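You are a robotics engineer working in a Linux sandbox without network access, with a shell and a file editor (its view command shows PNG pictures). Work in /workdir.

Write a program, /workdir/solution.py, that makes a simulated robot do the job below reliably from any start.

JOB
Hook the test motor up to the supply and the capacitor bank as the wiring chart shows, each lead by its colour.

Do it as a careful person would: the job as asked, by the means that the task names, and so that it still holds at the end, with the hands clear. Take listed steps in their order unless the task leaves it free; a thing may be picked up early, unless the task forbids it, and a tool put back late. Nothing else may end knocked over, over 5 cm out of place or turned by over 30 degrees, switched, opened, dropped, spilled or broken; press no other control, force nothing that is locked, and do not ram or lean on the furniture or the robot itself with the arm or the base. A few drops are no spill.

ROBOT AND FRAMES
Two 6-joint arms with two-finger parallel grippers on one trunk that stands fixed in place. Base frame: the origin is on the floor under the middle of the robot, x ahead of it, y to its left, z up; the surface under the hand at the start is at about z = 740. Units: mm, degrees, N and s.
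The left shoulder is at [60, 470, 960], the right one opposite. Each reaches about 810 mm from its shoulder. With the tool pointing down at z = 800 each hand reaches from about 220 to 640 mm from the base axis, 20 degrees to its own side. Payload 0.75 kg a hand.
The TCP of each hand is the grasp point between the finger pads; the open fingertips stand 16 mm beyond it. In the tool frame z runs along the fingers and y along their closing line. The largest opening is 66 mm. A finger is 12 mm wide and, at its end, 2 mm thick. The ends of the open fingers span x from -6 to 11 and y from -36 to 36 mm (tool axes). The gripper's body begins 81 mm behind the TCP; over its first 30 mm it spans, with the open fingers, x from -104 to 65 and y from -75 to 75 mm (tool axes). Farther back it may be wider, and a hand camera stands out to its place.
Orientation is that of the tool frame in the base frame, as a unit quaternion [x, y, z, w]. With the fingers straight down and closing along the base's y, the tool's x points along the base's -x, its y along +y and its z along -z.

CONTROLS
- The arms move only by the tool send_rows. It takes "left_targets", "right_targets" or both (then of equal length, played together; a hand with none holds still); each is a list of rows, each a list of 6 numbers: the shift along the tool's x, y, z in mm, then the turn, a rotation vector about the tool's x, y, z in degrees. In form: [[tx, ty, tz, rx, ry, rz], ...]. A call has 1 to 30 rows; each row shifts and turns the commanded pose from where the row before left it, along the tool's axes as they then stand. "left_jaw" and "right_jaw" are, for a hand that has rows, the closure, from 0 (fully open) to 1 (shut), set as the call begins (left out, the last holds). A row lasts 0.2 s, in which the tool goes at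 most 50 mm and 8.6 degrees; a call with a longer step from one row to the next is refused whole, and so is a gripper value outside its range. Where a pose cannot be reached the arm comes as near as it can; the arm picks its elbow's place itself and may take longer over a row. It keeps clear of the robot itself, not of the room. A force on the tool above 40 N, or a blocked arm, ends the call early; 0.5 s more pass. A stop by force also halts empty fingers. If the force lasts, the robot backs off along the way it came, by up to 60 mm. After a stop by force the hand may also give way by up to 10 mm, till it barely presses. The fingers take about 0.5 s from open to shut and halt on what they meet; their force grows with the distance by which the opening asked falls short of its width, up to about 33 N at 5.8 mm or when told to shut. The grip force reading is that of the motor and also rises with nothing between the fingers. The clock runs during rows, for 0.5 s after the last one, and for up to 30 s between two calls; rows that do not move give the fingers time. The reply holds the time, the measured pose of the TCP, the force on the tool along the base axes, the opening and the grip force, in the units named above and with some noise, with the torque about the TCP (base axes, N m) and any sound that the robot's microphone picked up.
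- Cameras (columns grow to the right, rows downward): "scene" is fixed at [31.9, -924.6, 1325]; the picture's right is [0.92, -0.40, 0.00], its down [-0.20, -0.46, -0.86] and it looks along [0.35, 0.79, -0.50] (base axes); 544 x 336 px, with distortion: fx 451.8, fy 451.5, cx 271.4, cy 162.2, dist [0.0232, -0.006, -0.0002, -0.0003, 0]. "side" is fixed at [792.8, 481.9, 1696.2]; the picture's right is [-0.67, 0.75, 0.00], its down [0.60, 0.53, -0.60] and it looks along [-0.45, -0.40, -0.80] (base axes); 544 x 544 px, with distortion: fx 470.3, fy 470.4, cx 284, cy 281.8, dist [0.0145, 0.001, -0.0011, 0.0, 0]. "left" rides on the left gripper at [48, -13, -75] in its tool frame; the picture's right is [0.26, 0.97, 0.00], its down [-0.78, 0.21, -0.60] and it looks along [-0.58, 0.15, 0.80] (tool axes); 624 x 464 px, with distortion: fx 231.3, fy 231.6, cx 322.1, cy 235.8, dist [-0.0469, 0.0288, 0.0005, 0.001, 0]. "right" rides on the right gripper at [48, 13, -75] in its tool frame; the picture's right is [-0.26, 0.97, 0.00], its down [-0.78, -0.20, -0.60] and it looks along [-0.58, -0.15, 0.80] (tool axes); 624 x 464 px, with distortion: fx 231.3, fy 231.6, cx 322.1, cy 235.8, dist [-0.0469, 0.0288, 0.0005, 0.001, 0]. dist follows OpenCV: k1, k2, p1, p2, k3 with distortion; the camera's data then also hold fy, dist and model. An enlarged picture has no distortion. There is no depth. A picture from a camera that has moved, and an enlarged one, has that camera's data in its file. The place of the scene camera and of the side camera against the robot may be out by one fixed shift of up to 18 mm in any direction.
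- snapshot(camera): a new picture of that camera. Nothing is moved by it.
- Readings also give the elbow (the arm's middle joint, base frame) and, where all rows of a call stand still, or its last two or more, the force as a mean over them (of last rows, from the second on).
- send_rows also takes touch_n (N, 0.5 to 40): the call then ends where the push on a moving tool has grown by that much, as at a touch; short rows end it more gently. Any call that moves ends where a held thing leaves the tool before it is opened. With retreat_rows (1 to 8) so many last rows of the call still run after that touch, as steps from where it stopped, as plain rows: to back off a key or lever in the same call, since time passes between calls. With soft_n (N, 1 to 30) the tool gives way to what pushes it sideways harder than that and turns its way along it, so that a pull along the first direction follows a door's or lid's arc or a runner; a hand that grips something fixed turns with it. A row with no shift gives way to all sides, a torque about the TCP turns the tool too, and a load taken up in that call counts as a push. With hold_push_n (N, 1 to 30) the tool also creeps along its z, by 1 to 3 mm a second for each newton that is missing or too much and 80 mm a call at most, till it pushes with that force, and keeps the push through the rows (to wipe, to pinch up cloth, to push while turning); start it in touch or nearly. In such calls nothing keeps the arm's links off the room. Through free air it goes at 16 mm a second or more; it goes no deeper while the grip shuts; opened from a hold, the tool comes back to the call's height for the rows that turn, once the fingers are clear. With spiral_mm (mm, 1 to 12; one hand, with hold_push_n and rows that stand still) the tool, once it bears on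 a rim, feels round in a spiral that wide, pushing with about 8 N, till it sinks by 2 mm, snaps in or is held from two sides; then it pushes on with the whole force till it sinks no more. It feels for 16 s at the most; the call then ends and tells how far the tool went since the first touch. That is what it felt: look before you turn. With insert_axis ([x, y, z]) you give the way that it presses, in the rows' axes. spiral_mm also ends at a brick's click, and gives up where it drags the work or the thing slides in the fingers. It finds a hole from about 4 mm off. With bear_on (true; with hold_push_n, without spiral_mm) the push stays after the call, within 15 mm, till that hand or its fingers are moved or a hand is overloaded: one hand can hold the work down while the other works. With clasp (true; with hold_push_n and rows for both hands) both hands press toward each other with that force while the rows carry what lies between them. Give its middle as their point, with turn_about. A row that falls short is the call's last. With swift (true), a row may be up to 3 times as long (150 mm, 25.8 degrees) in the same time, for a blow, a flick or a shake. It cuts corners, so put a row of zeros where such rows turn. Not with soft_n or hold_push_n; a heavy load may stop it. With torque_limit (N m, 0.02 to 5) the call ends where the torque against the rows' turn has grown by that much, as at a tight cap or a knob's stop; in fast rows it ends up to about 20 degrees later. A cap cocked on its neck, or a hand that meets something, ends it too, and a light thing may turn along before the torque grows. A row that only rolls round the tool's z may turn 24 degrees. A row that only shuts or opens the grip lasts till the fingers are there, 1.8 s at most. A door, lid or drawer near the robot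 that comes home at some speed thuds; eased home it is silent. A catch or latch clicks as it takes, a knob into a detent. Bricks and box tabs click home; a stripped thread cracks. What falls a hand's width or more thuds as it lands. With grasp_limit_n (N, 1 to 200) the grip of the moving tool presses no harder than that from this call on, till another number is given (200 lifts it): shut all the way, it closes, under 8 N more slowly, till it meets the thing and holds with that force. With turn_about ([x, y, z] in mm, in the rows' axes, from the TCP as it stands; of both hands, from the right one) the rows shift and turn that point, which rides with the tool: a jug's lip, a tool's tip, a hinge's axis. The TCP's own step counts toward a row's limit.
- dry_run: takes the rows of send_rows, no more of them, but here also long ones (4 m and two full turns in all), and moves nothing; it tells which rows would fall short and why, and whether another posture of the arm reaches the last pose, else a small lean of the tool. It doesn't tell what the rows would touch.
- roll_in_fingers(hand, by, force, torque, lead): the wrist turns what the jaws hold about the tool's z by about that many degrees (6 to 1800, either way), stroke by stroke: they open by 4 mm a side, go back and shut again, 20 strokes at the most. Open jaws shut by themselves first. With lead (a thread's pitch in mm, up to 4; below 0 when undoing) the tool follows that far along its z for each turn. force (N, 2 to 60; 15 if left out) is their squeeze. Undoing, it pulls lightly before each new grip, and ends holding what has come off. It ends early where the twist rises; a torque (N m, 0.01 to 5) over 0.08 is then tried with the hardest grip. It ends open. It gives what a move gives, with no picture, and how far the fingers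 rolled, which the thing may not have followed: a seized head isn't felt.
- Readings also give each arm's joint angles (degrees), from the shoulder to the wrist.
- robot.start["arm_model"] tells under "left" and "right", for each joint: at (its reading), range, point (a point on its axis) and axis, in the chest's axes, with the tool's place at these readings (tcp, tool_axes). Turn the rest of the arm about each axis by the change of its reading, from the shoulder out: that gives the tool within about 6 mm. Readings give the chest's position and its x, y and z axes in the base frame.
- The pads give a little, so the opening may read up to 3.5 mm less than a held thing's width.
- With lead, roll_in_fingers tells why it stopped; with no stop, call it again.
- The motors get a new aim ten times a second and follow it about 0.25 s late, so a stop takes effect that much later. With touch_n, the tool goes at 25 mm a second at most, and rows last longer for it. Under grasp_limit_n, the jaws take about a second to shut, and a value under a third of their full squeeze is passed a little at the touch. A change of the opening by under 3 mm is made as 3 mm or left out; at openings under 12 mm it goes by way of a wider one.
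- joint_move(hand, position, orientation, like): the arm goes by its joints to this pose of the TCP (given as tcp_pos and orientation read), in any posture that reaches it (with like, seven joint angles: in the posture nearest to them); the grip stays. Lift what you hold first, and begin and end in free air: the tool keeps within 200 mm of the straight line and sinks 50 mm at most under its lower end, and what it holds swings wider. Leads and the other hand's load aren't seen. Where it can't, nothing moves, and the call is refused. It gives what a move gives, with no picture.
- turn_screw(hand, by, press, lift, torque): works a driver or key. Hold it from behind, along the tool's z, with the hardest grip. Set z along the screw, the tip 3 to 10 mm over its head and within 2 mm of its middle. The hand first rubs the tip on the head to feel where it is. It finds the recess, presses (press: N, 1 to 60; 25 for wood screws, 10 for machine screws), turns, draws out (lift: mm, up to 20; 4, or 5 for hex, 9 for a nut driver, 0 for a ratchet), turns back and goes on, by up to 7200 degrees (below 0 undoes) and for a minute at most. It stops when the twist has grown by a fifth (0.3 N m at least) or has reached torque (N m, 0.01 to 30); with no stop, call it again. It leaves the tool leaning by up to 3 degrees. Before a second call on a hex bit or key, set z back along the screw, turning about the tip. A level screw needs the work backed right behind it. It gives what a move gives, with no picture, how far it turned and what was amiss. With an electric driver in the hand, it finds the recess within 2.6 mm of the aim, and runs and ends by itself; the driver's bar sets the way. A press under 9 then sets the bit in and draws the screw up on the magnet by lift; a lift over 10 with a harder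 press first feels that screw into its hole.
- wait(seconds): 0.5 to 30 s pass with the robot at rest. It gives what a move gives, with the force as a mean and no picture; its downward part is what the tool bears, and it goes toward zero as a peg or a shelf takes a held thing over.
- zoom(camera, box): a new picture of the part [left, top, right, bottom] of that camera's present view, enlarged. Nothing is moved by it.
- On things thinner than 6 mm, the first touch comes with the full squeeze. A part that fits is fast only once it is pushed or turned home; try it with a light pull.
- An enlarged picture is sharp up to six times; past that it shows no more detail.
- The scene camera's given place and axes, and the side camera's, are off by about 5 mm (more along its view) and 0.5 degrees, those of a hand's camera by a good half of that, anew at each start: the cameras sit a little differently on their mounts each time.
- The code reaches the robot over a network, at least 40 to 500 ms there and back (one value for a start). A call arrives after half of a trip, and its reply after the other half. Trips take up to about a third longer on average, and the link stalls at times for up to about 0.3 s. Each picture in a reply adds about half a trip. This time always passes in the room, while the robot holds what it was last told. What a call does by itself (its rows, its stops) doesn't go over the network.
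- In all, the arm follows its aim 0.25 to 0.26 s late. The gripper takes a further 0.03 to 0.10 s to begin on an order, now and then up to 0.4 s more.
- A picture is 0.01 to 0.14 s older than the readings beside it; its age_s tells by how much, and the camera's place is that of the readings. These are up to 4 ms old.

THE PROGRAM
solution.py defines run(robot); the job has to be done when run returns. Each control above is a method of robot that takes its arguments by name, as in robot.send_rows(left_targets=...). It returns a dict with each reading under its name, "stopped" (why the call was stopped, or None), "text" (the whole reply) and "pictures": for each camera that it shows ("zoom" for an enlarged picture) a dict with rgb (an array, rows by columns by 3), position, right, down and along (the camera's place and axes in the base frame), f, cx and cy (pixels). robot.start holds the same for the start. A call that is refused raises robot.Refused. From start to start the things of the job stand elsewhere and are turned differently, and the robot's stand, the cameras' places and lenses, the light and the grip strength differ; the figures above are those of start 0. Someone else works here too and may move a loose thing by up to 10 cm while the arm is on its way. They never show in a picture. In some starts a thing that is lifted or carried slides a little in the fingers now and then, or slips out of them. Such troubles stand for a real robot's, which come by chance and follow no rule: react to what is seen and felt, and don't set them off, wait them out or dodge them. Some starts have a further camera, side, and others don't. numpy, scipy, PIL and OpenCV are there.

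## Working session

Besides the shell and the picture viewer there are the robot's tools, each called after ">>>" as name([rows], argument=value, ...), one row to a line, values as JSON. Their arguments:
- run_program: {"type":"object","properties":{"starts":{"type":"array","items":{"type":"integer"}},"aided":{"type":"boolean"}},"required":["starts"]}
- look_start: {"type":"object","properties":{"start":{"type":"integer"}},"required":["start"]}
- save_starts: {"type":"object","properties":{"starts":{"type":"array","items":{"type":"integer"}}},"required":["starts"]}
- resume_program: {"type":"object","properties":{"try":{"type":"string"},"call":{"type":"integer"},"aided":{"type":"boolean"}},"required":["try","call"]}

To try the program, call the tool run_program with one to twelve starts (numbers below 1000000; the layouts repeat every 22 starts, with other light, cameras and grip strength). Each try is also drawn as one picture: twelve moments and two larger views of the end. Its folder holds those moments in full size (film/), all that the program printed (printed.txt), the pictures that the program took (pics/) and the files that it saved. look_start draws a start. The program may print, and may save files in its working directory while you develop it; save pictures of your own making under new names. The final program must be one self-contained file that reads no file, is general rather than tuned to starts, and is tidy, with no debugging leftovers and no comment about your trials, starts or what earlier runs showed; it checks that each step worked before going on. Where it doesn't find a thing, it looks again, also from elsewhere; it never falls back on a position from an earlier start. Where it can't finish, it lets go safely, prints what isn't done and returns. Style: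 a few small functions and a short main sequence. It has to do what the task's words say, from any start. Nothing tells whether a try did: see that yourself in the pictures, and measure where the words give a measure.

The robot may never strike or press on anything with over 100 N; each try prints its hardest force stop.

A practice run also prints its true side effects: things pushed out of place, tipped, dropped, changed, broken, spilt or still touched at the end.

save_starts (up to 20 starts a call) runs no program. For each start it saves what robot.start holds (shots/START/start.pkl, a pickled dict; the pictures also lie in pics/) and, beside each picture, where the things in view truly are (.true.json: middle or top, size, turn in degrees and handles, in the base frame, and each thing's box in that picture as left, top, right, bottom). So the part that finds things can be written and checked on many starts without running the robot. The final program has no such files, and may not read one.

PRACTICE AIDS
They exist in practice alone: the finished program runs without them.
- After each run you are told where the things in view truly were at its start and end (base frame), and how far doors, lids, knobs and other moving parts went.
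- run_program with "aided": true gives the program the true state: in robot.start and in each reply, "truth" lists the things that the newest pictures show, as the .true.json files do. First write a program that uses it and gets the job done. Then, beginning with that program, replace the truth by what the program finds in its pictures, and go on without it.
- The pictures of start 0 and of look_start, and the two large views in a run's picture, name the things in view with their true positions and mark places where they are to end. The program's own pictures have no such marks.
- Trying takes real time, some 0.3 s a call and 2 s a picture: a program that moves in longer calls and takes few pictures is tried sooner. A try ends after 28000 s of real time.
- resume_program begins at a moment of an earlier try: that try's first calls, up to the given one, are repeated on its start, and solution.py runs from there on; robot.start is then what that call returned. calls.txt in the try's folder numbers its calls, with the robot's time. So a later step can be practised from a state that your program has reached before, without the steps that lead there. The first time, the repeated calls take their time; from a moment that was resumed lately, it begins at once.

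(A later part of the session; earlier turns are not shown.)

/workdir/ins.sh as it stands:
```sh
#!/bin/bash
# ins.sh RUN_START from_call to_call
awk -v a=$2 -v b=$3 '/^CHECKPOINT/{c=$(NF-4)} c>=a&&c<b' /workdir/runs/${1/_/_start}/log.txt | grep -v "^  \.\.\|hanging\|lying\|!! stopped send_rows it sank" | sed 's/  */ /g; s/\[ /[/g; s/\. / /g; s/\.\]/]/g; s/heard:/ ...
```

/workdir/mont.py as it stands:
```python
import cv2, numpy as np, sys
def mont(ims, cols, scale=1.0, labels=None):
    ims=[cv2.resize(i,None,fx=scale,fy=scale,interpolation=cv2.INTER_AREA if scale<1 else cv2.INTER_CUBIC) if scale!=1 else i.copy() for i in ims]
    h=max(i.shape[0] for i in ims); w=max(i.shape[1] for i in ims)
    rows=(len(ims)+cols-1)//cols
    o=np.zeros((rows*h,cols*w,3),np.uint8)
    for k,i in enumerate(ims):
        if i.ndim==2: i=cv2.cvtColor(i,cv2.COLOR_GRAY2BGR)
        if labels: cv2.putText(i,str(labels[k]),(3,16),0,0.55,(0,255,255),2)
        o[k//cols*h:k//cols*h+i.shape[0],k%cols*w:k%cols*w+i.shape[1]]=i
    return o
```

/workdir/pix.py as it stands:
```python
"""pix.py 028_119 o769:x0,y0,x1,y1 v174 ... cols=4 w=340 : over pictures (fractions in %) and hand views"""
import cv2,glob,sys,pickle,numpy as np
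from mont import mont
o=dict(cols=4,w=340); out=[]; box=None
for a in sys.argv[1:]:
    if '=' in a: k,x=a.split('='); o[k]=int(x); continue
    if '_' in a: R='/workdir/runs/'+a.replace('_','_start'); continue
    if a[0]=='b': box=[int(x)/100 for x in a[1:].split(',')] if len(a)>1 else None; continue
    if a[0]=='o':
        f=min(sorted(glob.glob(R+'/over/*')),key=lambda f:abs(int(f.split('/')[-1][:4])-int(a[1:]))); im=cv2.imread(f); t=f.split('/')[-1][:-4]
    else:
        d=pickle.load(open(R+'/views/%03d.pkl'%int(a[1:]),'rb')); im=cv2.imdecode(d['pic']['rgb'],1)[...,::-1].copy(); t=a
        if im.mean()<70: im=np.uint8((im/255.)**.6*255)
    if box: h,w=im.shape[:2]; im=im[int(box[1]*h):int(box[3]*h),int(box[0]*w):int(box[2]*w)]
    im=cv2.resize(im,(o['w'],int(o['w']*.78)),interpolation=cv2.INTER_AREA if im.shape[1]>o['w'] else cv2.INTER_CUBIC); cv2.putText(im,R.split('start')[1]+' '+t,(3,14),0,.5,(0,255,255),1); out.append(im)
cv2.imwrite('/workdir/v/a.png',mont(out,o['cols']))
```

View /workdir/v/a.png

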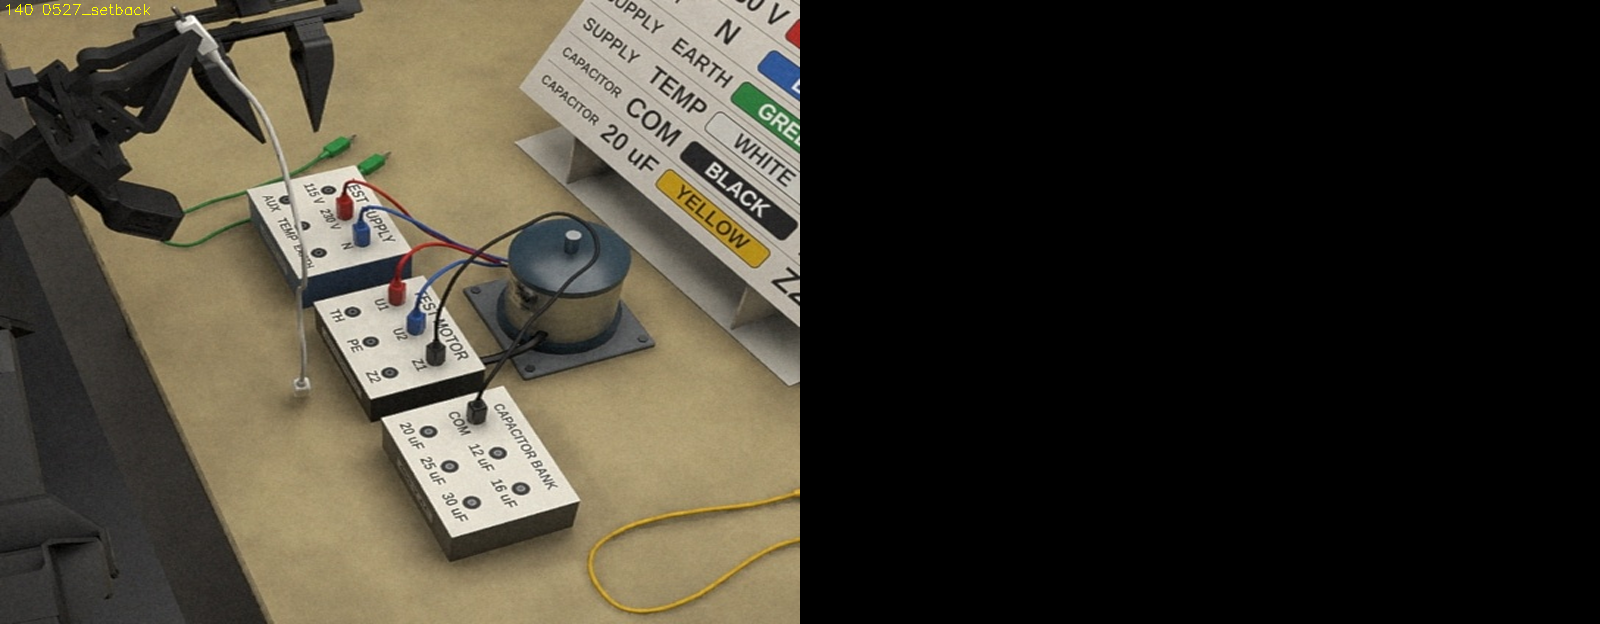

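```bash
cd /workdir; ./ins.sh 030_161 561 562 | cut -c1-200;  ./ins.sh 030_137 888 889 | cut -c1-200; ./ins.sh 030_145 442 443 | cut -c1-200; grep -h "^  down" runs/030_*/log.txt | awk -F']' '{print $2 "]"}' | tr -s ' ' | tr '\n' ' ' | fold -w 200; grep -h " runs" runs/030_*/log.txt | tr -s ' ' | cut -d' ' -f3- | tr '\n' ' ' | fold -w 200
```

```text
CHECKPOINT yellow call 561 clock 1033.3 view 155
 plugs [(array([68., -421., -41]), -68, -3, np.float32(0.0)), (array([80., -407., -41]), -47, -2, np.float32(0.01))]
 runs 163 [2689 2689]
 plan 0.0 right (35, 0, 0) [22.4 41.5 97.3 -47.5 50.6 -57.3]
 hover 164 [-0.8 -0 0.3 1 -4.6 -5.8]
 hover 165 [-1.6 -0.1 0.2 0.9 -4 -5.3]
 !! stopped send_rows the force on the tool passed its limit at 40 N (the reading touch_down
 setback stopped in row 4 (right hand): the force on the tool passed its limit at 40 N (the readings are from after the stop); the
CHECKPOINT green call 888 clock 1785.1 view 202
 plugs [(array([60., 345., -41]), 49, -1, np.float32(0.01)), (array([65., 321., -41]), 24, 1, np.float32(0.01))]
 runs 209 [1780 1780]
 plan -6.17 left (28, -8, 0) [33.6 38.1 100.8 -49 30.7 -90.2]
 hover 210 [-0.8 1.3 -0.6 -1.5 -1 -2.4]
 hover 211 [-0.9 1.3 -0.7 -1.4 -0.7 -2.4]
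 !! stopped send_rows the force on the tool passed its limit at 40 N (the reading touch_down
 setback stopped in row 4 (left hand): the force on the tool passed its limit at 40 N (the readings are from after the stop); the 
CHECKPOINT blue call 442 clock 958.1 view 100
 plugs [(array([1., 482., -41]), 41, -4, np.float32(0.01)), (array([-28., 517., -41]), 42, -4, np.float32(0.02))]
 runs 104 [689 1]
 plan 0.0 left (35, 0, 0) [3.7 30.6 122.3 -91.7 20.7 -50.7]
 hover 105 [-1.2 0.9 -1.2 -2.1 -1.1 -3.3]
 hover 106 [-1.5 1.5 -1 -2.1 -0.4 -5.5]
 down [0.1 0.8 2.2 -0 0.4 -0 ] -1.72 [-4.6 -1.4 9.7]
 !! stopped send_rows the force on the tool passed its limit at 40 N (the reading close_on
 gap 12.0
 held 107 [2.9 0.2 -1.9 0.3 -0.4 -0.3] 0.76 12.0
 -2.1 [-6.5 -0.1 7.9]  -2.45 [-12.3 -4.8 19.3]  -1.01 [-12.4 0.1 18.6]  1.34 [-5.5 -4. 11.2]  -0.95 [-0.6 -0.2 8. ]  -2.33 [-5.9 -2.2 6.6]  -0.52 [-5.6 0.5 6.9]  1.73 [-2.6 0.5 2.2]  -2.01 [-7.5 0.9 1
2.5]  -1.57 [-1.2 0.7 3.8]  -1.79 [-6.5 1.6 6. ]  -1.26 [-8.1 -1.5 9.6]  -1.93 [-9.3 5.2 11.1]  0.62 [-5.1 -2.1 2.4]  -1.82 [-6.8 0.1 6.2]  -1.89 [-8.3 -2.3 10.3]  -1.51 [-8.9 -2.6 12.4]  0.68 [-10.6 
-6.5 3.8]  3.21 [-10.6 -7.2 5.6]  3.97 [ 0.9 -1.9 2.5]  -1.49 [-7. 1.5 9.8]  -1.6 [-6.9 -4.1 4.9]  -1.59 [-3.8 0.8 5.3]  -1.72 [-4.6 -1.4 9.7]  -1.96 [-10.6 -1.7 5.1]  -2.49 [-3.8 -0.5 6. ]  -0.22 [-7
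.4 3.6 6.2]  -2.44 [-5.5 -2.2 5. ]  -0.28 [-10.8 1.3 12.6]  0.11 [-3. 0.7 2.7]  6.22 [-10.2 3.6 22.4]  -1.37 [-7.2 -2. 8.9]  -1.33 [-6. 2.9 6.2]  0.13 [0. 0.7 5. ]  0.18 [-6.6 0.1 5.4]  -2.17 [-0.4 -0
.8 4.8]  0.51 [-4.7 2.5 7. ]  -0.82 [-6.8 -2. 4.4]  -1.93 [-7.3 4. 5.6]  -0.38 [-15.9 -6.8 12.4]  -2.98 [-4.9 2.6 11.2]  -1.98 [-0.8 -0.4 3.3]  -0.68 [-7.2 0.4 9. ]  2.92 [-4.7 0.5 3.5]  -6.72 [-5.1 0
.9 2.5]  -0.69 [-9.3 -5. 7.9]  0.79 [-4.1 -0.8 3.1]  -1.76 [-7.5 3.1 6.9]  -1.78 [-5.4 1.3 4.7]  0.02 [-8. -1.1 5.5]  1.18 [-3.9 -0.5 2.9]  1.95 [ 0.2 -0.1 1.6]  7.65 [ 1.1 -1.6 19. ]  -2.03 [-11.3 3.
6 12.4] 25 [ 937 1131] 49 [502 838] 74 [222 223] 128 [ 603 1397] 150 [340 973] 200 [1338 829] 67 [ 355 1532] 93 [278 212] 132 [1245 1245] 157 [ 690 1429] 184 [2467 2467] 209 [1780 1780] 219 [1236 1] 276 [ 1 1
2042] 24 [ 759 1374] 46 [488 792] 135 [552 290] 142 [688 341] 148 [371 732] 23 [932 902] 104 [689 1] 131 [255 310] 182 [1982 1982 5122 5122] 192 [1113 666] 220 [ 1 706] 250 [2728 2728] 39 [453 393] 65
 [576 406] 90 [ 1 1879] 140 [ 1 715] 166 [ 1 1025] 237 [12871 12871] 23 [210 194] 45 [1292 1292] 105 [1555 797] 128 [1720 1720] 190 [9762 9762] 232 [ 875 1126] 25 [775 945] 175 [1628 941] 198 [1836 18
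36] 26 [901 946] 55 [259 292] 77 [1215 1215] 163 [2689 2689] 
```

```bash
cd /workdir; ./ins.sh 030_151 658 825 | cut -c1-170; ./ins.sh 030_152 316 327 | cut -c1-200; python3 pix.py cols=4 w=440 030_161 v99 v139 v140 v164 v165 030_137 v210 v211 030_151 v195 v196 v200 v218 v219 o785 030_145 v182 v183 030_150 v29
```

```text
CHECKPOINT white call 658 clock 1317.0 view 193
 awkward 0 10.67 3.01
 awkward 0 8.77 4.93
 catch 0 [-0.8 2.1 8.8] [-1.5 8.7 2.7] [0.8 -0.6 0 0.3 -0 0.3] [48.3 20.9 95.6 56.6 43.3 -84.2]
 gap 0.0
CHECKPOINT white call 696 clock 1397.4 view 201
 awkward 0 10.93 3.64
 awkward 0 8.6 4.9
 catch 0 [-0.8 2.1 8.9] [-1.5 8.5 2.7] [0.6 -0.4 0.7 -0.1 0.1 -0 ] [48.9 19.1 93.3 52.8 45.1 -78.5]
 gap 0.0
CHECKPOINT white call 728 clock 1459.1 view 209
 awkward 0 12.63 3.14
 awkward 0 11.04 5.24
 catch 90 [-9.7 0.8 9 ] [-5.9 0 93 ] [-0.6 0.8 0.5 -0.1 -0.5 0.3] [76.4 32 79.5 -51.2 66.6 87.1]
 gap 12.0
 hang 436.72 [-6.3 71.8 14.4]
 held 217 [2.6 0.6 -1.2 -0.8 -4.1 0.1] 0.7 12.0
CHECKPOINT white call 764 clock 1541.7 view 218
CHECKPOINT white call 787 clock 1594.2 view 222
 plugs [(array([-128., 427., -41]), 93, -2, np.float32(0.01)), (array([32., 424., -41]), 37, -1, np.float32(0.0))]
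 runs 232 [875 1126]
 plan -3.43 left (35, 0, 12) [34.3 33.6 114.8 -20.7 64.8 -38.4]
 hover 233 [-0.7 0.4 -0.6 -0.8 -1.9 -0 ]
 hover 234 [-0.5 0.4 -0.7 -0.5 -2.3 -0 ]
 down [-1.9 1.3 2.1 -0.1 0.2 -0.5] -2.98 [-4.9 2.6 11.2]
 gap 12.0
 held 235 [2.2 0.8 0.3 0.7 -0.4 -0.4] 0.71 12.0
CHECKPOINT blue call 316 clock 613.0 view 79
 carry U2 [54.3 27.3 89.5 57.7 29.5 -73.9] [62.2 50.2 73.3 -58.9 48.8 101.5] 0 -5.38
 !! stopped send_rows the held thing left the tool; the commanded pose is now the move
 setback stopped in row 20 (right hand): the held thing left the tool; the commanded pose is now the measured one
```

View /workdir/v/a.png

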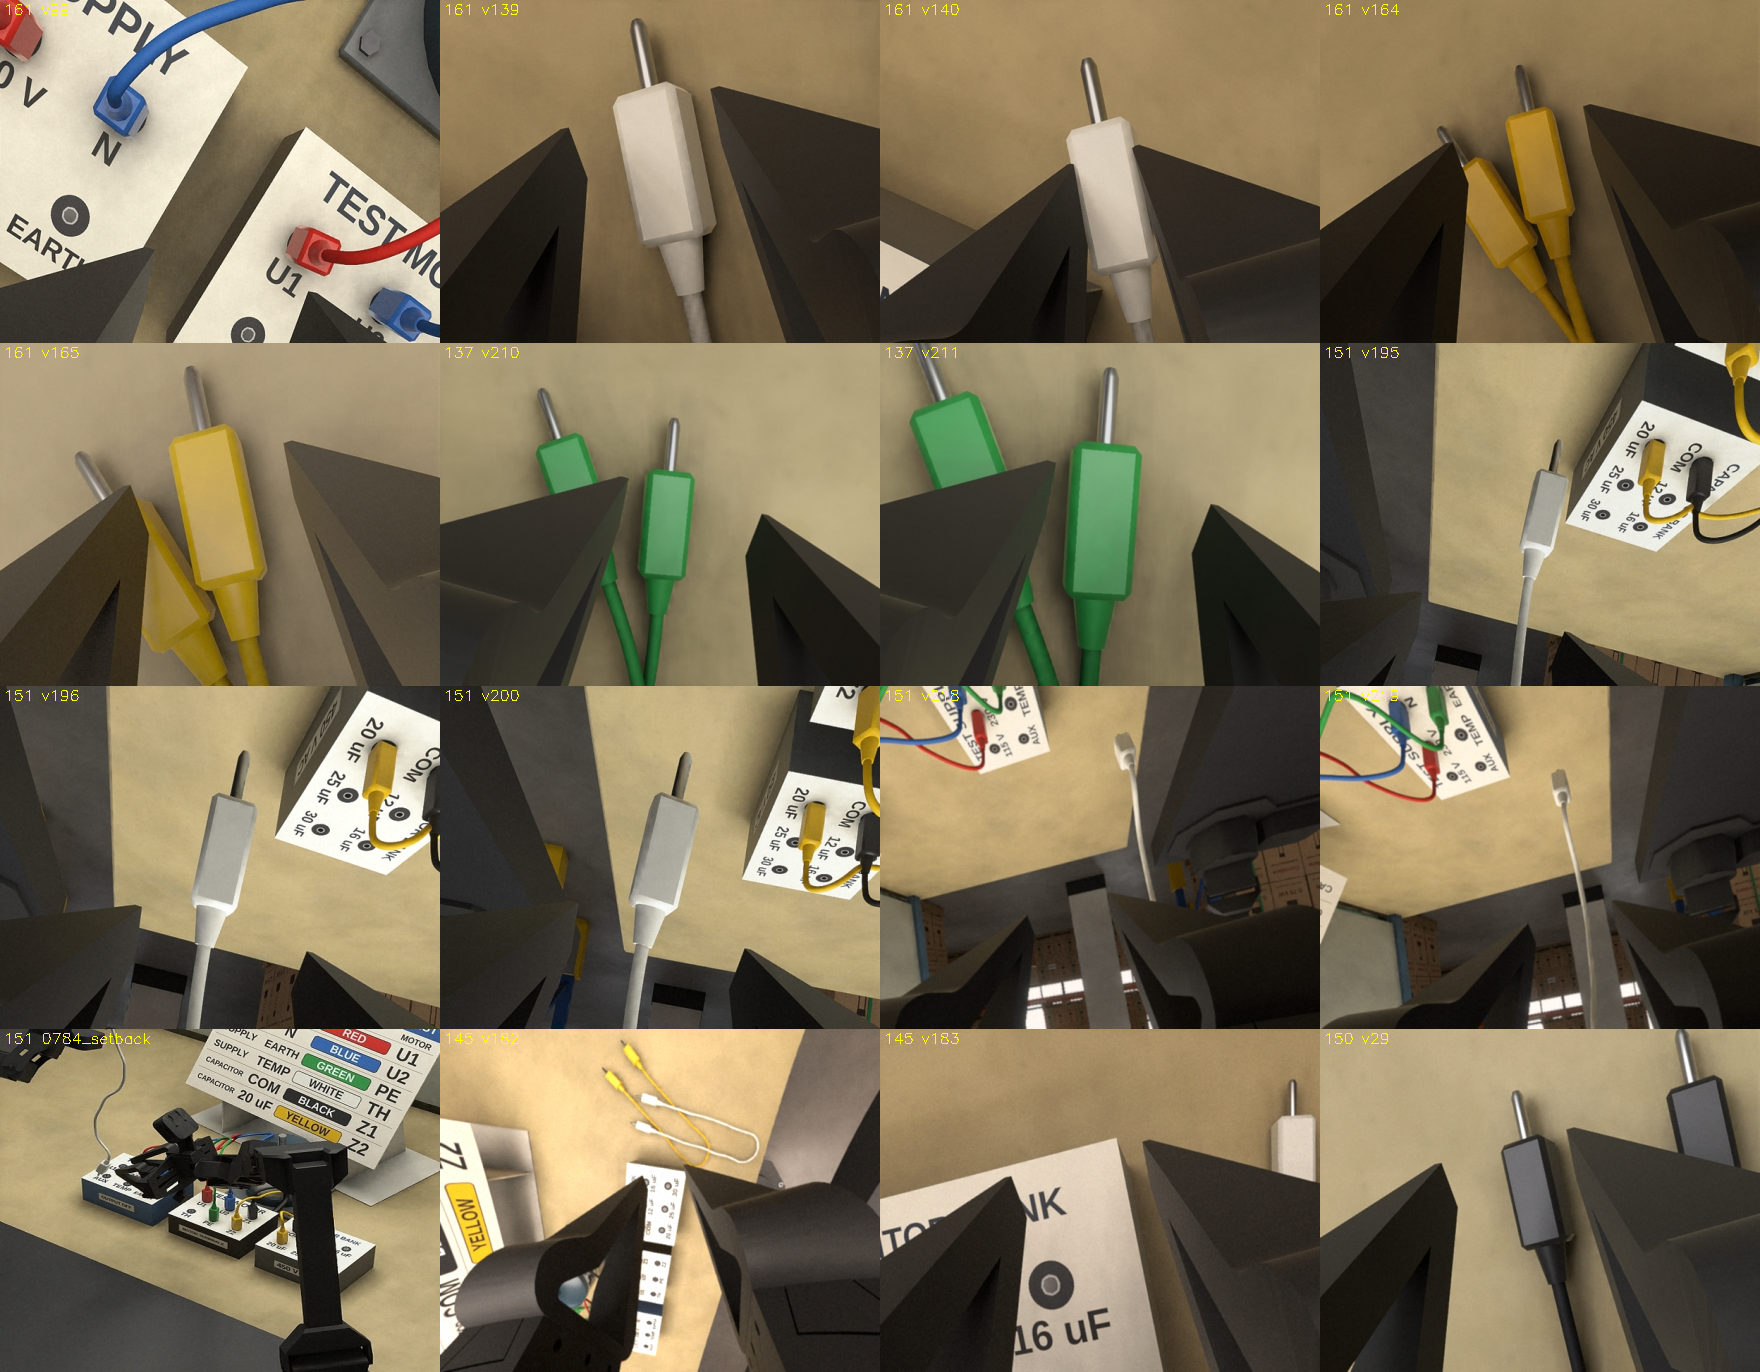

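```bash
cd /workdir && wc -l src/*.py && cat src/a_geom.py src/b_view.py src/e_arm.py
```

```text
  108 src/a_geom.py
  151 src/b_view.py
  174 src/c_find.py
   48 src/d_panel.py
  221 src/e_arm.py
  175 src/f_bench.py
  157 src/g_plan.py
  103 src/h_search.py
  396 src/i_act.py
  124 src/j_main.py
 1657 total
from contextlib import suppress
from functools import partial
from itertools import permutations, product
from types import SimpleNamespace

import cv2
import numpy as np
from scipy import ndimage
from scipy.optimize import least_squares
from scipy.spatial.transform import Rotation

UP = np.array([0.0, 0.0, 1.0])
TABLE_Z = 740.0
RANDOM = np.random.default_rng(0)


class Setback(Exception):
    """A step did not work out and has to be begun again."""


class Stop(Setback):
    """The robot has ended a move early."""


def frame(rotation=np.eye(3), position=(0, 0, 0)):
    pose = np.eye(4)
    pose[:3, :3], pose[:3, 3] = rotation, position
    return pose


def shift(*vector):
    return frame(position=np.ravel(vector))


def turn(axis, degrees):
    c, s = np.cos(np.radians(degrees)), np.sin(np.radians(degrees))
    i, j = {"x": (1, 2), "y": (2, 0), "z": (0, 1)}[axis]
    pose = np.eye(4)
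    pose[i, i], pose[i, j], pose[j, i], pose[j, j] = c, -s, s, c
    return pose


def twist(six):
    """The pose for a shift (mm) and a rotation vector (degrees)."""
    return frame(cv2.Rodrigues(np.radians(np.array(six[3:], float)))[0], six[:3])


def untwist(pose):
    return np.concatenate([pose[:3, 3], Rotation.from_matrix(pose[:3, :3]).as_rotvec(degrees=True)])


def place(pose, points):
    return np.asarray(points) @ pose[:3, :3].T + pose[:3, 3]


def wrap(degrees):
    return (degrees + 180) % 360 - 180


def azimuth(vector):
    return np.degrees(np.arctan2(vector[1], vector[0]))


inv, norm = np.linalg.inv, np.linalg.norm


def unit(vectors):
    return vectors / norm(vectors, axis=-1, keepdims=True)


def block(xs, ys, zs):
    return np.array([(x, y, z) for x in xs for y in ys for z in zs], float)


def ring(radius, z, corners=16):
    a = np.linspace(0, 2 * np.pi, corners, endpoint=False)
    return np.c_[radius * np.cos(a), radius * np.sin(a), np.full(corners, z)]


def moved(points, sixes):
    """The points under each of many twists."""
    return points @ Rotation.from_rotvec(sixes[:, 3:], degrees=True).as_matrix().transpose(0, 2, 1) + sixes[:, None, :3]


def evolve(score, spread, caution, count=2000):
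    """The twist within about a spread that scores best, and its score; the search narrows from stage to stage."""
    x = RANDOM.normal(size=(5 * count, 6))
    for stage in range(8):
        total = score(x * spread, stage) - caution * (x ** 2).sum(1)
        best = x[np.argsort(-total)[:max(count // 12 >> stage, 10)]]
        x = RANDOM.choice(best, count) + RANDOM.normal(size=(count, 6)) * RANDOM.random((count, 1)) * 0.5 * 0.67 ** stage
        x[0] = best[0]
    return twist(best[0] * spread), total.max()


# A plug's frame lies in the middle of its body, with z along the pin.
BODY = np.vstack([block((-6.5, 6.5), (-5, 5), (-12.5, 12.5)), block((-5, 5), (-6.5, 6.5), (-12.5, 12.5)),
                  block((-5, 5), (-5, 5), (-14, 14))])
PIN = np.vstack([ring(1.85, 14), ring(1.85, 26), ring(1.1, 28)])
BOOT = np.vstack([ring(4.3, -14), ring(2.8, -24)])
PLUG = [BODY, PIN, BOOT]


def finger(gap, side):
    """One finger as convex pieces in the tool frame."""
    tip = np.vstack([block((6.5, -6), (0, 2), (17,)), block((14, -13), (0, 17), (-20,))])
    root = np.vstack([tip[4:], block((20, -15), (3, 33), (-30,)), block((20, -22), (6, 40), (-45, -68))])
    return [(part + (0, gap / 2, 0)) * (1, side, 1) for part in (tip, root)]


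class View:
    """A picture with its camera's pose, as the arm's readings have it."""

    def __init__(self, picture, camera=None, hand=None, gap=None, tint=None):
        self.picture, self.hand, self.gap, self.tint, self.maps = picture, hand, gap, tint, {}
        self.camera = camera_pose(picture) if camera is None else camera
        self.size = np.array(picture["rgb"].shape[1::-1])
        logs = np.log(cv2.GaussianBlur(picture["rgb"].astype(np.float32), (0, 0), 0.8) + 6)
        self.tones = logs @ np.float32([[1, -0.5, 1 / 3], [-1, -0.5, 1 / 3], [0, 1, 1 / 3]])
        self.hidden = np.zeros(logs.shape[:2], np.float32)
        if hand is not None:
            self.hide(finger(gap, 1) + finger(gap, -1), [hand])

    def project(self, points):
        local = (points - self.camera[:3, 3]) @ self.camera[:3, :3]
        depth = np.maximum(local[..., 2], 1)
        x, y = local[..., 0] / depth, local[..., 1] / depth
        p = self.picture
        if "dist" in p:
            k1, k2, p1, p2, _ = p["dist"]
            r = np.minimum(x * x + y * y, 4)
            gain = 1 + k1 * r + k2 * r * r
            x, y = x * gain + 2 * p1 * x * y + p2 * (r + 2 * x * x), y * gain + p1 * (r + 2 * y * y) + 2 * p2 * x * y
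        return np.stack([p["f"] * x + p["cx"], p.get("fy", p["f"]) * y + p["cy"]], -1)

    def cover(self, parts):
        """The pixels that these convex pieces cover."""
        mask = np.zeros(self.size[::-1], np.float32)
        for part in parts:
            corners = self.project(part).clip(-2e4, 2e4).astype(np.int32)
            cv2.fillConvexPoly(mask, cv2.convexHull(corners), 1)
        return mask

    def hide(self, parts, poses):
        """Leaves out of all searches what a shape covers at these poses."""
        self.hidden = np.maximum(self.hidden, self.cover([place(pose, part) for pose in poses for part in parts]))

    def likeness(self, colour):
        if colour not in self.maps:
            self.maps[colour] = colour_map(self, colour, self.tint)
        return self.maps[colour]

    def pixels_per_mm(self, point):
        return self.picture["f"] / max((point - self.camera[:3, 3]) @ self.camera[:3, 2], 1)


def camera_pose(picture):
    axes = np.c_[picture["right"], picture["down"], picture["along"]]
    return frame(Rotation.from_matrix(axes).as_matrix(), picture["position"])


def sample(image, pixels, outside=0):
    return cv2.remap(image, np.float32(pixels), None, cv2.INTER_LINEAR, borderValue=(outside,) * 3)


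def outline(view, parts, pose, spacing):
    """Points on the visible silhouette of convex pieces, their outward normals in the picture, and their pieces."""
    hulls = [view.project(place(pose, part)).astype(np.float32) for part in parts]
    order = [cv2.convexHull(hull, returnPoints=False)[:, 0] for hull in hulls]
    points, normals, pieces = [], [], []
    for k, (part, hull, ring_order) in enumerate(zip(parts, hulls, order)):
        corners, flat = part[np.r_[ring_order, ring_order[0]]], hull[np.r_[ring_order, ring_order[0]]]
        steps = np.diff(flat, axis=0)
        run = np.r_[0, np.cumsum(norm(steps, axis=1))]
        if run[-1] < 4:
            continue
        at = np.linspace(0, run[-1], int(np.clip(run[-1] / spacing, 8, 120)), endpoint=False) + 0.01
        edge = np.searchsorted(run, at) - 1
        share = ((at - run[edge]) / (run[edge + 1] - run[edge]))[:, None]
        pixels = flat[edge] + share * steps[edge]
        free = np.ones(len(at), bool)
        for j, other in enumerate(hulls):
            if j != k and np.all(other.min(0) < flat.max(0) + 2) and np.all(other.max(0) > flat.min(0) - 2):
                free &= [cv2.pointPolygonTest(other[order[j]], (float(u), float(v)), True) < -1.5 for u, v in pixels]
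        points.append((corners[edge] + share * (corners[edge + 1] - corners[edge]))[free])
        normals.append((steps[edge][:, ::-1] * (1, -1) / norm(steps[edge], axis=1)[:, None])[free])
        pieces.append(np.full(free.sum(), k))
    if not points:
        return np.zeros((0, 3)), np.zeros((0, 2)), np.zeros(0, int)
    return np.vstack(points), np.vstack(normals), np.concatenate(pieces)


def find_edges(view, points, normals, pieces, reach, strength):
    """For each outline point the best edge within reach (pixels) along its normal; NaN where there is none."""
    offsets = np.arange(-np.ceil(reach) - 3, np.ceil(reach) + 3.1, 0.5)
    pixels = view.project(points)
    lines = pixels[:, None] + offsets[:, None] * normals[:, None]
    score = strength(view, lines, pieces)
    usable = ndimage.maximum_filter1d(sample(view.hidden, lines, 1), 11, axis=1) < 0.1
    peak = (score >= ndimage.maximum_filter1d(score, 5, axis=1)) & usable & (np.abs(offsets) <= reach)
    best = np.argmax(score * peak * (1 - 0.4 * (offsets / reach) ** 2), axis=1).clip(1, len(offsets) - 2)
    before, top, after = (score[np.arange(len(best)), best + k] for k in (-1, 0, 1))
    offset = offsets[best] + 0.25 * (after - before) / np.maximum(2 * top - before - after, 1e-6)
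    found = peak[np.arange(len(best)), best] & (top > 1)
    return np.where(found, (pixels * normals).sum(1) + offset, np.nan), usable[:, len(offsets) // 2]


def fit_shape(views, parts, guess, spread, strength, reaches, start=None):
    """Moves a shape onto the edges in the views.

    The pose may leave the guess by about spread (mm and degrees, in the shape's axes); reaches are the search
    widths of the rounds in mm. Gives the pose, and for each piece the share of its visible outline on an edge.
    """
    spread = np.array(spread, float)
    x = np.zeros(6) if start is None else untwist(inv(guess) @ start) / spread
    for reach in reaches:
        pose, seen = guess @ twist(x * spread), []
        for view in views:
            scale = np.median([view.pixels_per_mm(place(pose, part).mean(0)) for part in parts])
            points, normals, pieces = outline(view, parts, pose, max(scale, 2))
            if len(points):
                width = max(reach * scale, 2)
                goal, visible = find_edges(view, place(pose, points), normals, pieces, width, strength)
                seen.append((view, points[visible], normals[visible], goal[visible], pieces[visible], width))
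        if not seen:
            return pose, np.zeros(len(parts))

        def misses(x):
            pose = guess @ twist(x * spread)
            return np.concatenate([((view.project(place(pose, points)) * normals).sum(1) - goal) / width
                                   for view, points, normals, goal, _, width in seen])

        for _ in range(5):
            miss = misses(x)
            good = np.isfinite(miss)
            slope = np.array([misses(x + 0.01 * e) - miss for e in np.eye(6)]).T[good] / 0.01
            weighted = slope.T * 3 / (1 + (miss[good] / 0.4) ** 2)
            x = x - np.linalg.solve(weighted @ slope + np.eye(6), weighted @ miss[good] + x)
    hit, pieces = np.abs(misses(x)) < 0.6, np.concatenate([s[4] for s in seen])
    shares = np.bincount(pieces, hit, len(parts)) / np.maximum(np.bincount(pieces, minlength=len(parts)), 8)
    return guess @ twist(x * spread), shares


def dark_edge(view, lines, pieces=None):
    """Edge strength for things that are darker than what surrounds them."""
    bright = np.exp(sample(view.tones, lines)[..., 2])
    return ndimage.gaussian_filter1d(bright, 1.5, axis=1, order=1) / (bright.max(1, keepdims=True) * 0.01)


def plug_edge(colour):
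    """Edge strength for a plug: its colour ends at the rim of body and boot, and the bare pin has any rim."""
    def strength(view, lines, pieces):
        change = norm(ndimage.gaussian_filter1d(sample(view.tones, lines), 1.5, axis=1, order=1) * (1, 1, 0.4), axis=2)
        rim = np.minimum(change, 0.02 + change / 4) / 0.006
        likeness = ndimage.uniform_filter1d(sample(view.likeness(colour), lines), 5, axis=1)
        inside = np.maximum(np.roll(likeness, 5, axis=1), 0.7 if colour == "white" else 0.1)
        body = dark_edge(view, lines) if colour == "black" else rim * (0.1 + inside * (1 - np.roll(likeness, -5, axis=1)))
        return np.where(pieces[:, None] == 1, 0.9 * rim, body)
    return strength


# How far each joint comes to rest from its command (degrees), and its stiffness (N m per radian).
SAG = np.array([0.0, 1.0, 0.4, 0.0, 0.2, 0.0])
SLACK = np.array([0.08, 0.55, 0.27, 0.0, 0.1, 0.0])
STIFFNESS = np.array([60.0, 230.0, 250.0, 70.0, 135.0, 30.0])


class Arm:
    """One arm with its camera. Joint angles are as read; poses are true ones, once the arm is calibrated."""

    def __init__(self, robot, name):
        self.robot, self.name, self.side = robot, name, 1 if name == "left" else -1
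        model = robot.start["arm_model"][name]
        shoulder, elbow, wrist = (np.array(model["point"][k]) for k in (1, 3, 5))
        self.shoulder = shoulder + np.round(robot.start["chest position"])
        self.upper, self.fore, self.reach = norm(elbow - shoulder), norm(wrist - elbow), norm(model["tcp"] - wrist)
        self.crook = np.degrees(np.arccos((elbow - shoulder)[2] / self.upper)) * np.sign(
            (elbow - shoulder)[:2] @ (wrist - shoulder)[:2]) - model["at"][1]
        self.low, self.high = np.delete(np.array(model["range"]), 2, 0).T
        self.high[2] = 159  # folded further, the forearm would meet the upper arm
        self.errors, self.tint, self.heard = np.zeros(12), None, ""
        self.held, self.meant = None, None  # a plug's pose in the tool frame, as last seen and as the grip was meant
        self.firm = False  # whether the grip is one for plugging in
        self.read(robot.start)
        self.command = self.joints - SAG
        self.lens = robot.start["pictures"][name]
        self.given_mount = inv(self.read_pose) @ camera_pose(self.lens)

    def read(self, reply):
        name = self.name
        self.read_pose = frame(Rotation.from_quat(reply[name + "_orientation"]).as_matrix(), reply[name + "_tcp_pos"])
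        self.joints = self.sharpen(np.delete(np.array(reply[name + "_joint angles"], float), 2), self.read_pose)
        self.gap = reply[name + "_finger_gap"]
        self.force = np.array(reply.get(name + "_mean force", reply[name + "_wrist_force"]))
        self.heard += "".join(line for line in reply["text"].splitlines() if line.startswith("heard"))
        self.reply = reply

    @property
    def pose(self):
        return self.forward(self.joints)

    @property
    def mount(self):
        return self.given_mount @ twist(self.errors[6:])

    def chain(self, q):
        s = -self.side
        base = shift(self.shoulder) @ turn("z", s * q[0])
        elbow = base @ turn("y", q[1] + self.crook) @ shift(0, 0, self.upper) @ turn("y", q[2] - self.crook)
        wrist = elbow @ shift(0, 0, self.fore) @ turn("z", s * q[3]) @ turn("y", q[4]) @ turn("z", s * q[5])
        return wrist @ shift(0, 0, self.reach)

    def forward(self, q):
        return self.chain(q + self.errors[:6])

    def jacobian(self, q, point=np.eye(4)):
        """How a frame that rides on the tool shifts and turns along its own axes, per degree of each joint."""
        back = inv(self.chain(q) @ point)
        return np.array([untwist(back @ self.chain(q + 0.01 * e) @ point) for e in np.eye(6)]).T / 0.01

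    def sharpen(self, q, pose):
        """Rounded joint angles, refined by the pose that was read with them."""
        slope = self.jacobian(q)
        return q + np.linalg.solve(slope.T @ slope + np.eye(6), slope.T @ untwist(inv(self.chain(q)) @ pose))

    def solve(self, pose):
        """The joint angles for a pose with the wrist bent forward, whether or not the arm can take them."""
        x, y, z = pose[:3, 3] - pose[:3, 2] * self.reach - self.shoulder
        far, s = np.clip(norm((x, y, z)), 120, self.upper + self.fore - 0.1), -self.side
        waist, slope = azimuth((x, y)), np.degrees(np.arctan2(np.hypot(x, y), z))
        lift = np.degrees(np.arccos((self.upper ** 2 + far ** 2 - self.fore ** 2) / (2 * self.upper * far)))
        drop = np.degrees(np.arccos((self.fore ** 2 + far ** 2 - self.upper ** 2) / (2 * self.fore * far)))
        m = (turn("z", waist) @ turn("y", slope + drop))[:3, :3].T @ pose[:3, :3]
        roll, bend, spin = azimuth(m[:, 2]), np.degrees(np.arccos(np.clip(m[2, 2], -1, 1))), azimuth(m[2] * (-1, 1, 1))
        return wrap(np.array([s * waist, slope - lift - self.crook, lift + drop + self.crook, s * roll, bend, s * spin])
                    - self.errors[:6])

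    def postures(self, pose, margin=4):
        """The joint angles that reach a pose with a margin to all limits, in a list that is empty if there are none."""
        q, far = self.solve(pose), norm(pose[:3, 3] - pose[:3, 2] * self.reach - self.shoulder)
        free = min((q - self.low).min(), (self.high - q).min(), q[4] / 1.5, self.upper + self.fore - far)
        return [q] if free > margin else []

    def toward(self, pose, q=None, point=np.eye(4), weights=(1, 1, 1, 3, 3, 3)):
        """The joint angles near q that bring a frame riding on the tool as close as they can to a pose."""
        q = self.joints if q is None else q
        weights, effort = np.array(weights, float), np.diag([0.1, 0.1, 0.1, 0.3, 0.3, 0.3]) ** 2
        for _ in range(6):
            slope = self.jacobian(q + self.errors[:6], point) * weights[:, None]
            miss = untwist(inv(self.forward(q) @ point) @ pose) * weights
            step = np.linalg.solve(slope.T @ slope + effort, slope.T @ miss)
            q = np.clip(q + step / max(np.abs(step).max() / 15, 1), self.low + 1, self.high - 1)
            if np.abs(step).max() < 0.05:
                break
        return q

    def displaced(self, q, vector):
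        """These joint angles with the tool moved by a vector and the wrist's joints as they are."""
        goal, q = self.forward(q)[:3, 3] + vector, q.copy()
        for _ in range(6):
            pose = self.forward(q)
            slope = pose[:3, :3] @ self.jacobian(q + self.errors[:6])[:3, :3]
            q[:3] += np.linalg.solve(slope.T @ slope + 0.05 * np.eye(3), slope.T @ (goal - pose[:3, 3])).clip(-15, 15)
            q[1:3] = np.clip(q[1:3], (self.low[1] + 4, self.crook + 10), self.high[1:3] - 4)
        return q

    def give(self, point):
        """How far a point that rides on the tool yields for each newton with which it is pushed up."""
        slope = np.degrees((self.pose @ point)[:3, :3] @ self.jacobian(self.joints + self.errors[:6], point)[:3])
        return slope @ (slope[2] / STIFFNESS) / 1000

    def check(self):
        if self.reply["stopped"]:
            self.command = self.joints
            raise Stop(self.reply["stopped"])

    def rows_to(self, end, speed):
        """How many rows it takes to bring the command to these joint angles."""
        line = np.linspace(self.command, end, 9)
        steps = np.array([untwist(inv(self.chain(a)) @ self.chain(b)) for a, b in zip(line, line[1:])])
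        return 1 + int(8 * max(norm(steps[:, :3], axis=1).max() / speed * 5, norm(steps[:, 3:], axis=1).max() / 8,
                               np.abs(line[1] - line[0]).max() / 12))

    def commands(self, path):
        """The commands for a path; in the last, each joint is told to go on by what will hold it back."""
        way = path[-1] - (path[-2] if len(path) > 1 else self.joints)
        last = np.where((np.abs(way) < 0.04) & (len(path) == 1), self.command, path[-1] - SAG + np.sign(way) * SLACK)
        return [q - SAG for q in path[:-1]] + [last]

    def move(self, *path, speed=200):
        move({self: path}, speed)

    def note_lag(self, before):
        """Brings the remembered command in line with where the free arm has come to rest."""
        way, lag = self.joints - before, self.joints - self.command - SAG
        self.command = self.joints - SAG - np.where(np.abs(way) > 0.1, -np.sign(way) * SLACK, lag.clip(-SLACK, SLACK))

    def swing(self, q):
        """Goes to these joint angles by the joints, whichever way the wrist is bent."""
        pose, before = self.chain(q - SAG), self.joints
        try:
            self.read(self.robot.joint_move(hand=self.name, position=pose[:3, 3].tolist(), like=np.insert(q, 2, 0).tolist(),
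                                            orientation=Rotation.from_matrix(pose[:3, :3]).as_quat().tolist()))
        except self.robot.Refused as refusal:
            raise Setback(refusal) from None
        self.check()
        self.command = q - SAG
        self.note_lag(before)

    def settle(self, pose, point=np.eye(4), within=1.0, speed=80, tries=4):
        """Brings a frame that rides on the tool to a nearby pose; gives the distance that is left."""
        for _ in range(tries):
            self.move(self.toward(pose, point=point), speed=speed)
            miss = norm((self.pose @ point - pose)[:3, 3])
            if miss < within:
                break
        return miss

    def bear(self, force, aim, point=np.eye(4)):
        """One step toward pushing with a force at a frame that rides on the tool, which is kept turned like the aim."""
        pose, slope = self.pose @ point, self.jacobian(self.joints + self.errors[:6], point)
        torque = np.degrees(slope[:3].T @ pose[:3, :3].T @ (force + self.force)) / 1000
        tilt = untwist(inv(pose) @ aim) * (0, 0, 0, 0.8, 0.8, 0.8)
        upright = np.linalg.solve(slope.T @ slope + 0.03 * np.eye(6), slope.T @ tilt)
        with suppress(Setback):
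            drive({self: [self.command + np.degrees(torque / STIFFNESS) + upright]}, speed=30)

    def grip(self, gap):
        self.held, self.firm = None, False
        for _ in range(3):
            with suppress(Setback):
                return send({self: np.zeros((3, 6))}, **{self.name + "_jaw": 1 - gap / 66})
        raise Setback("the fingers are held up")

    def look(self, point=None, width=None):
        """A picture from the hand's camera; with a point, enlarged to so many mm around it."""
        if point is None:
            picture = self.robot.snapshot(camera=self.name)["pictures"][self.name]
        else:
            whole = View(self.lens, self.pose @ self.mount)
            half = whole.size * np.clip(width * whole.pixels_per_mm(point) / whole.size[1], 1 / 6, 1) / 2
            middle = np.clip(whole.project(point), half, whole.size - half)
            box = np.r_[middle - half, middle + half].round().astype(int).tolist()
            picture = self.robot.zoom(camera=self.name, box=box)["pictures"]["zoom"]
        self.joints = self.sharpen(self.joints, camera_pose(picture) @ inv(self.given_mount))
        return View(picture, self.pose @ self.mount, self.pose, self.gap, self.tint)


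def send(rows, **options):
    """Plays rows on one arm or on both."""
    reply = next(iter(rows)).robot.send_rows(**{arm.name + "_targets": rows[arm].tolist() for arm in rows}, **options)
    for arm in rows:
        arm.read(reply)
        if reply["stopped"]:
            arm.command = arm.joints
    arm.check()


def drive(commands, speed):
    """Takes each arm's command through its joint angles, the arms keeping in step."""
    rows = {arm: [] for arm in commands}
    for ends in zip(*commands.values()):
        count = max(arm.rows_to(end, speed) for arm, end in zip(commands, ends))
        for arm, end in zip(commands, ends):
            poses = [arm.chain(q) for q in np.linspace(arm.command, end, count + 1)]
            rows[arm] += [untwist(inv(a) @ b) for a, b in zip(poses, poses[1:])]
            arm.command = end
    for parts in zip(*(np.array_split(steps, (len(steps) + 27) // 28) for steps in rows.values())):
        send({arm: np.vstack([part, np.zeros((2, 6))]) for arm, part in zip(rows, parts)})


def move(paths, speed):
    """Takes each arm through its postures in free air."""
    before = {arm: path[-2] if len(path) > 1 else arm.joints for arm, path in paths.items()}
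    drive({arm: arm.commands(path) for arm, path in paths.items()}, speed)
    for arm, path in paths.items():
        arm.note_lag(before[arm])
        if np.abs((arm.joints - path[-1]) * (1, 1, 1, 1, 3, 1)).max() > 60:
            log('  flipped', arm.joints, path[-1])
            arm.swing(path[-1])
```

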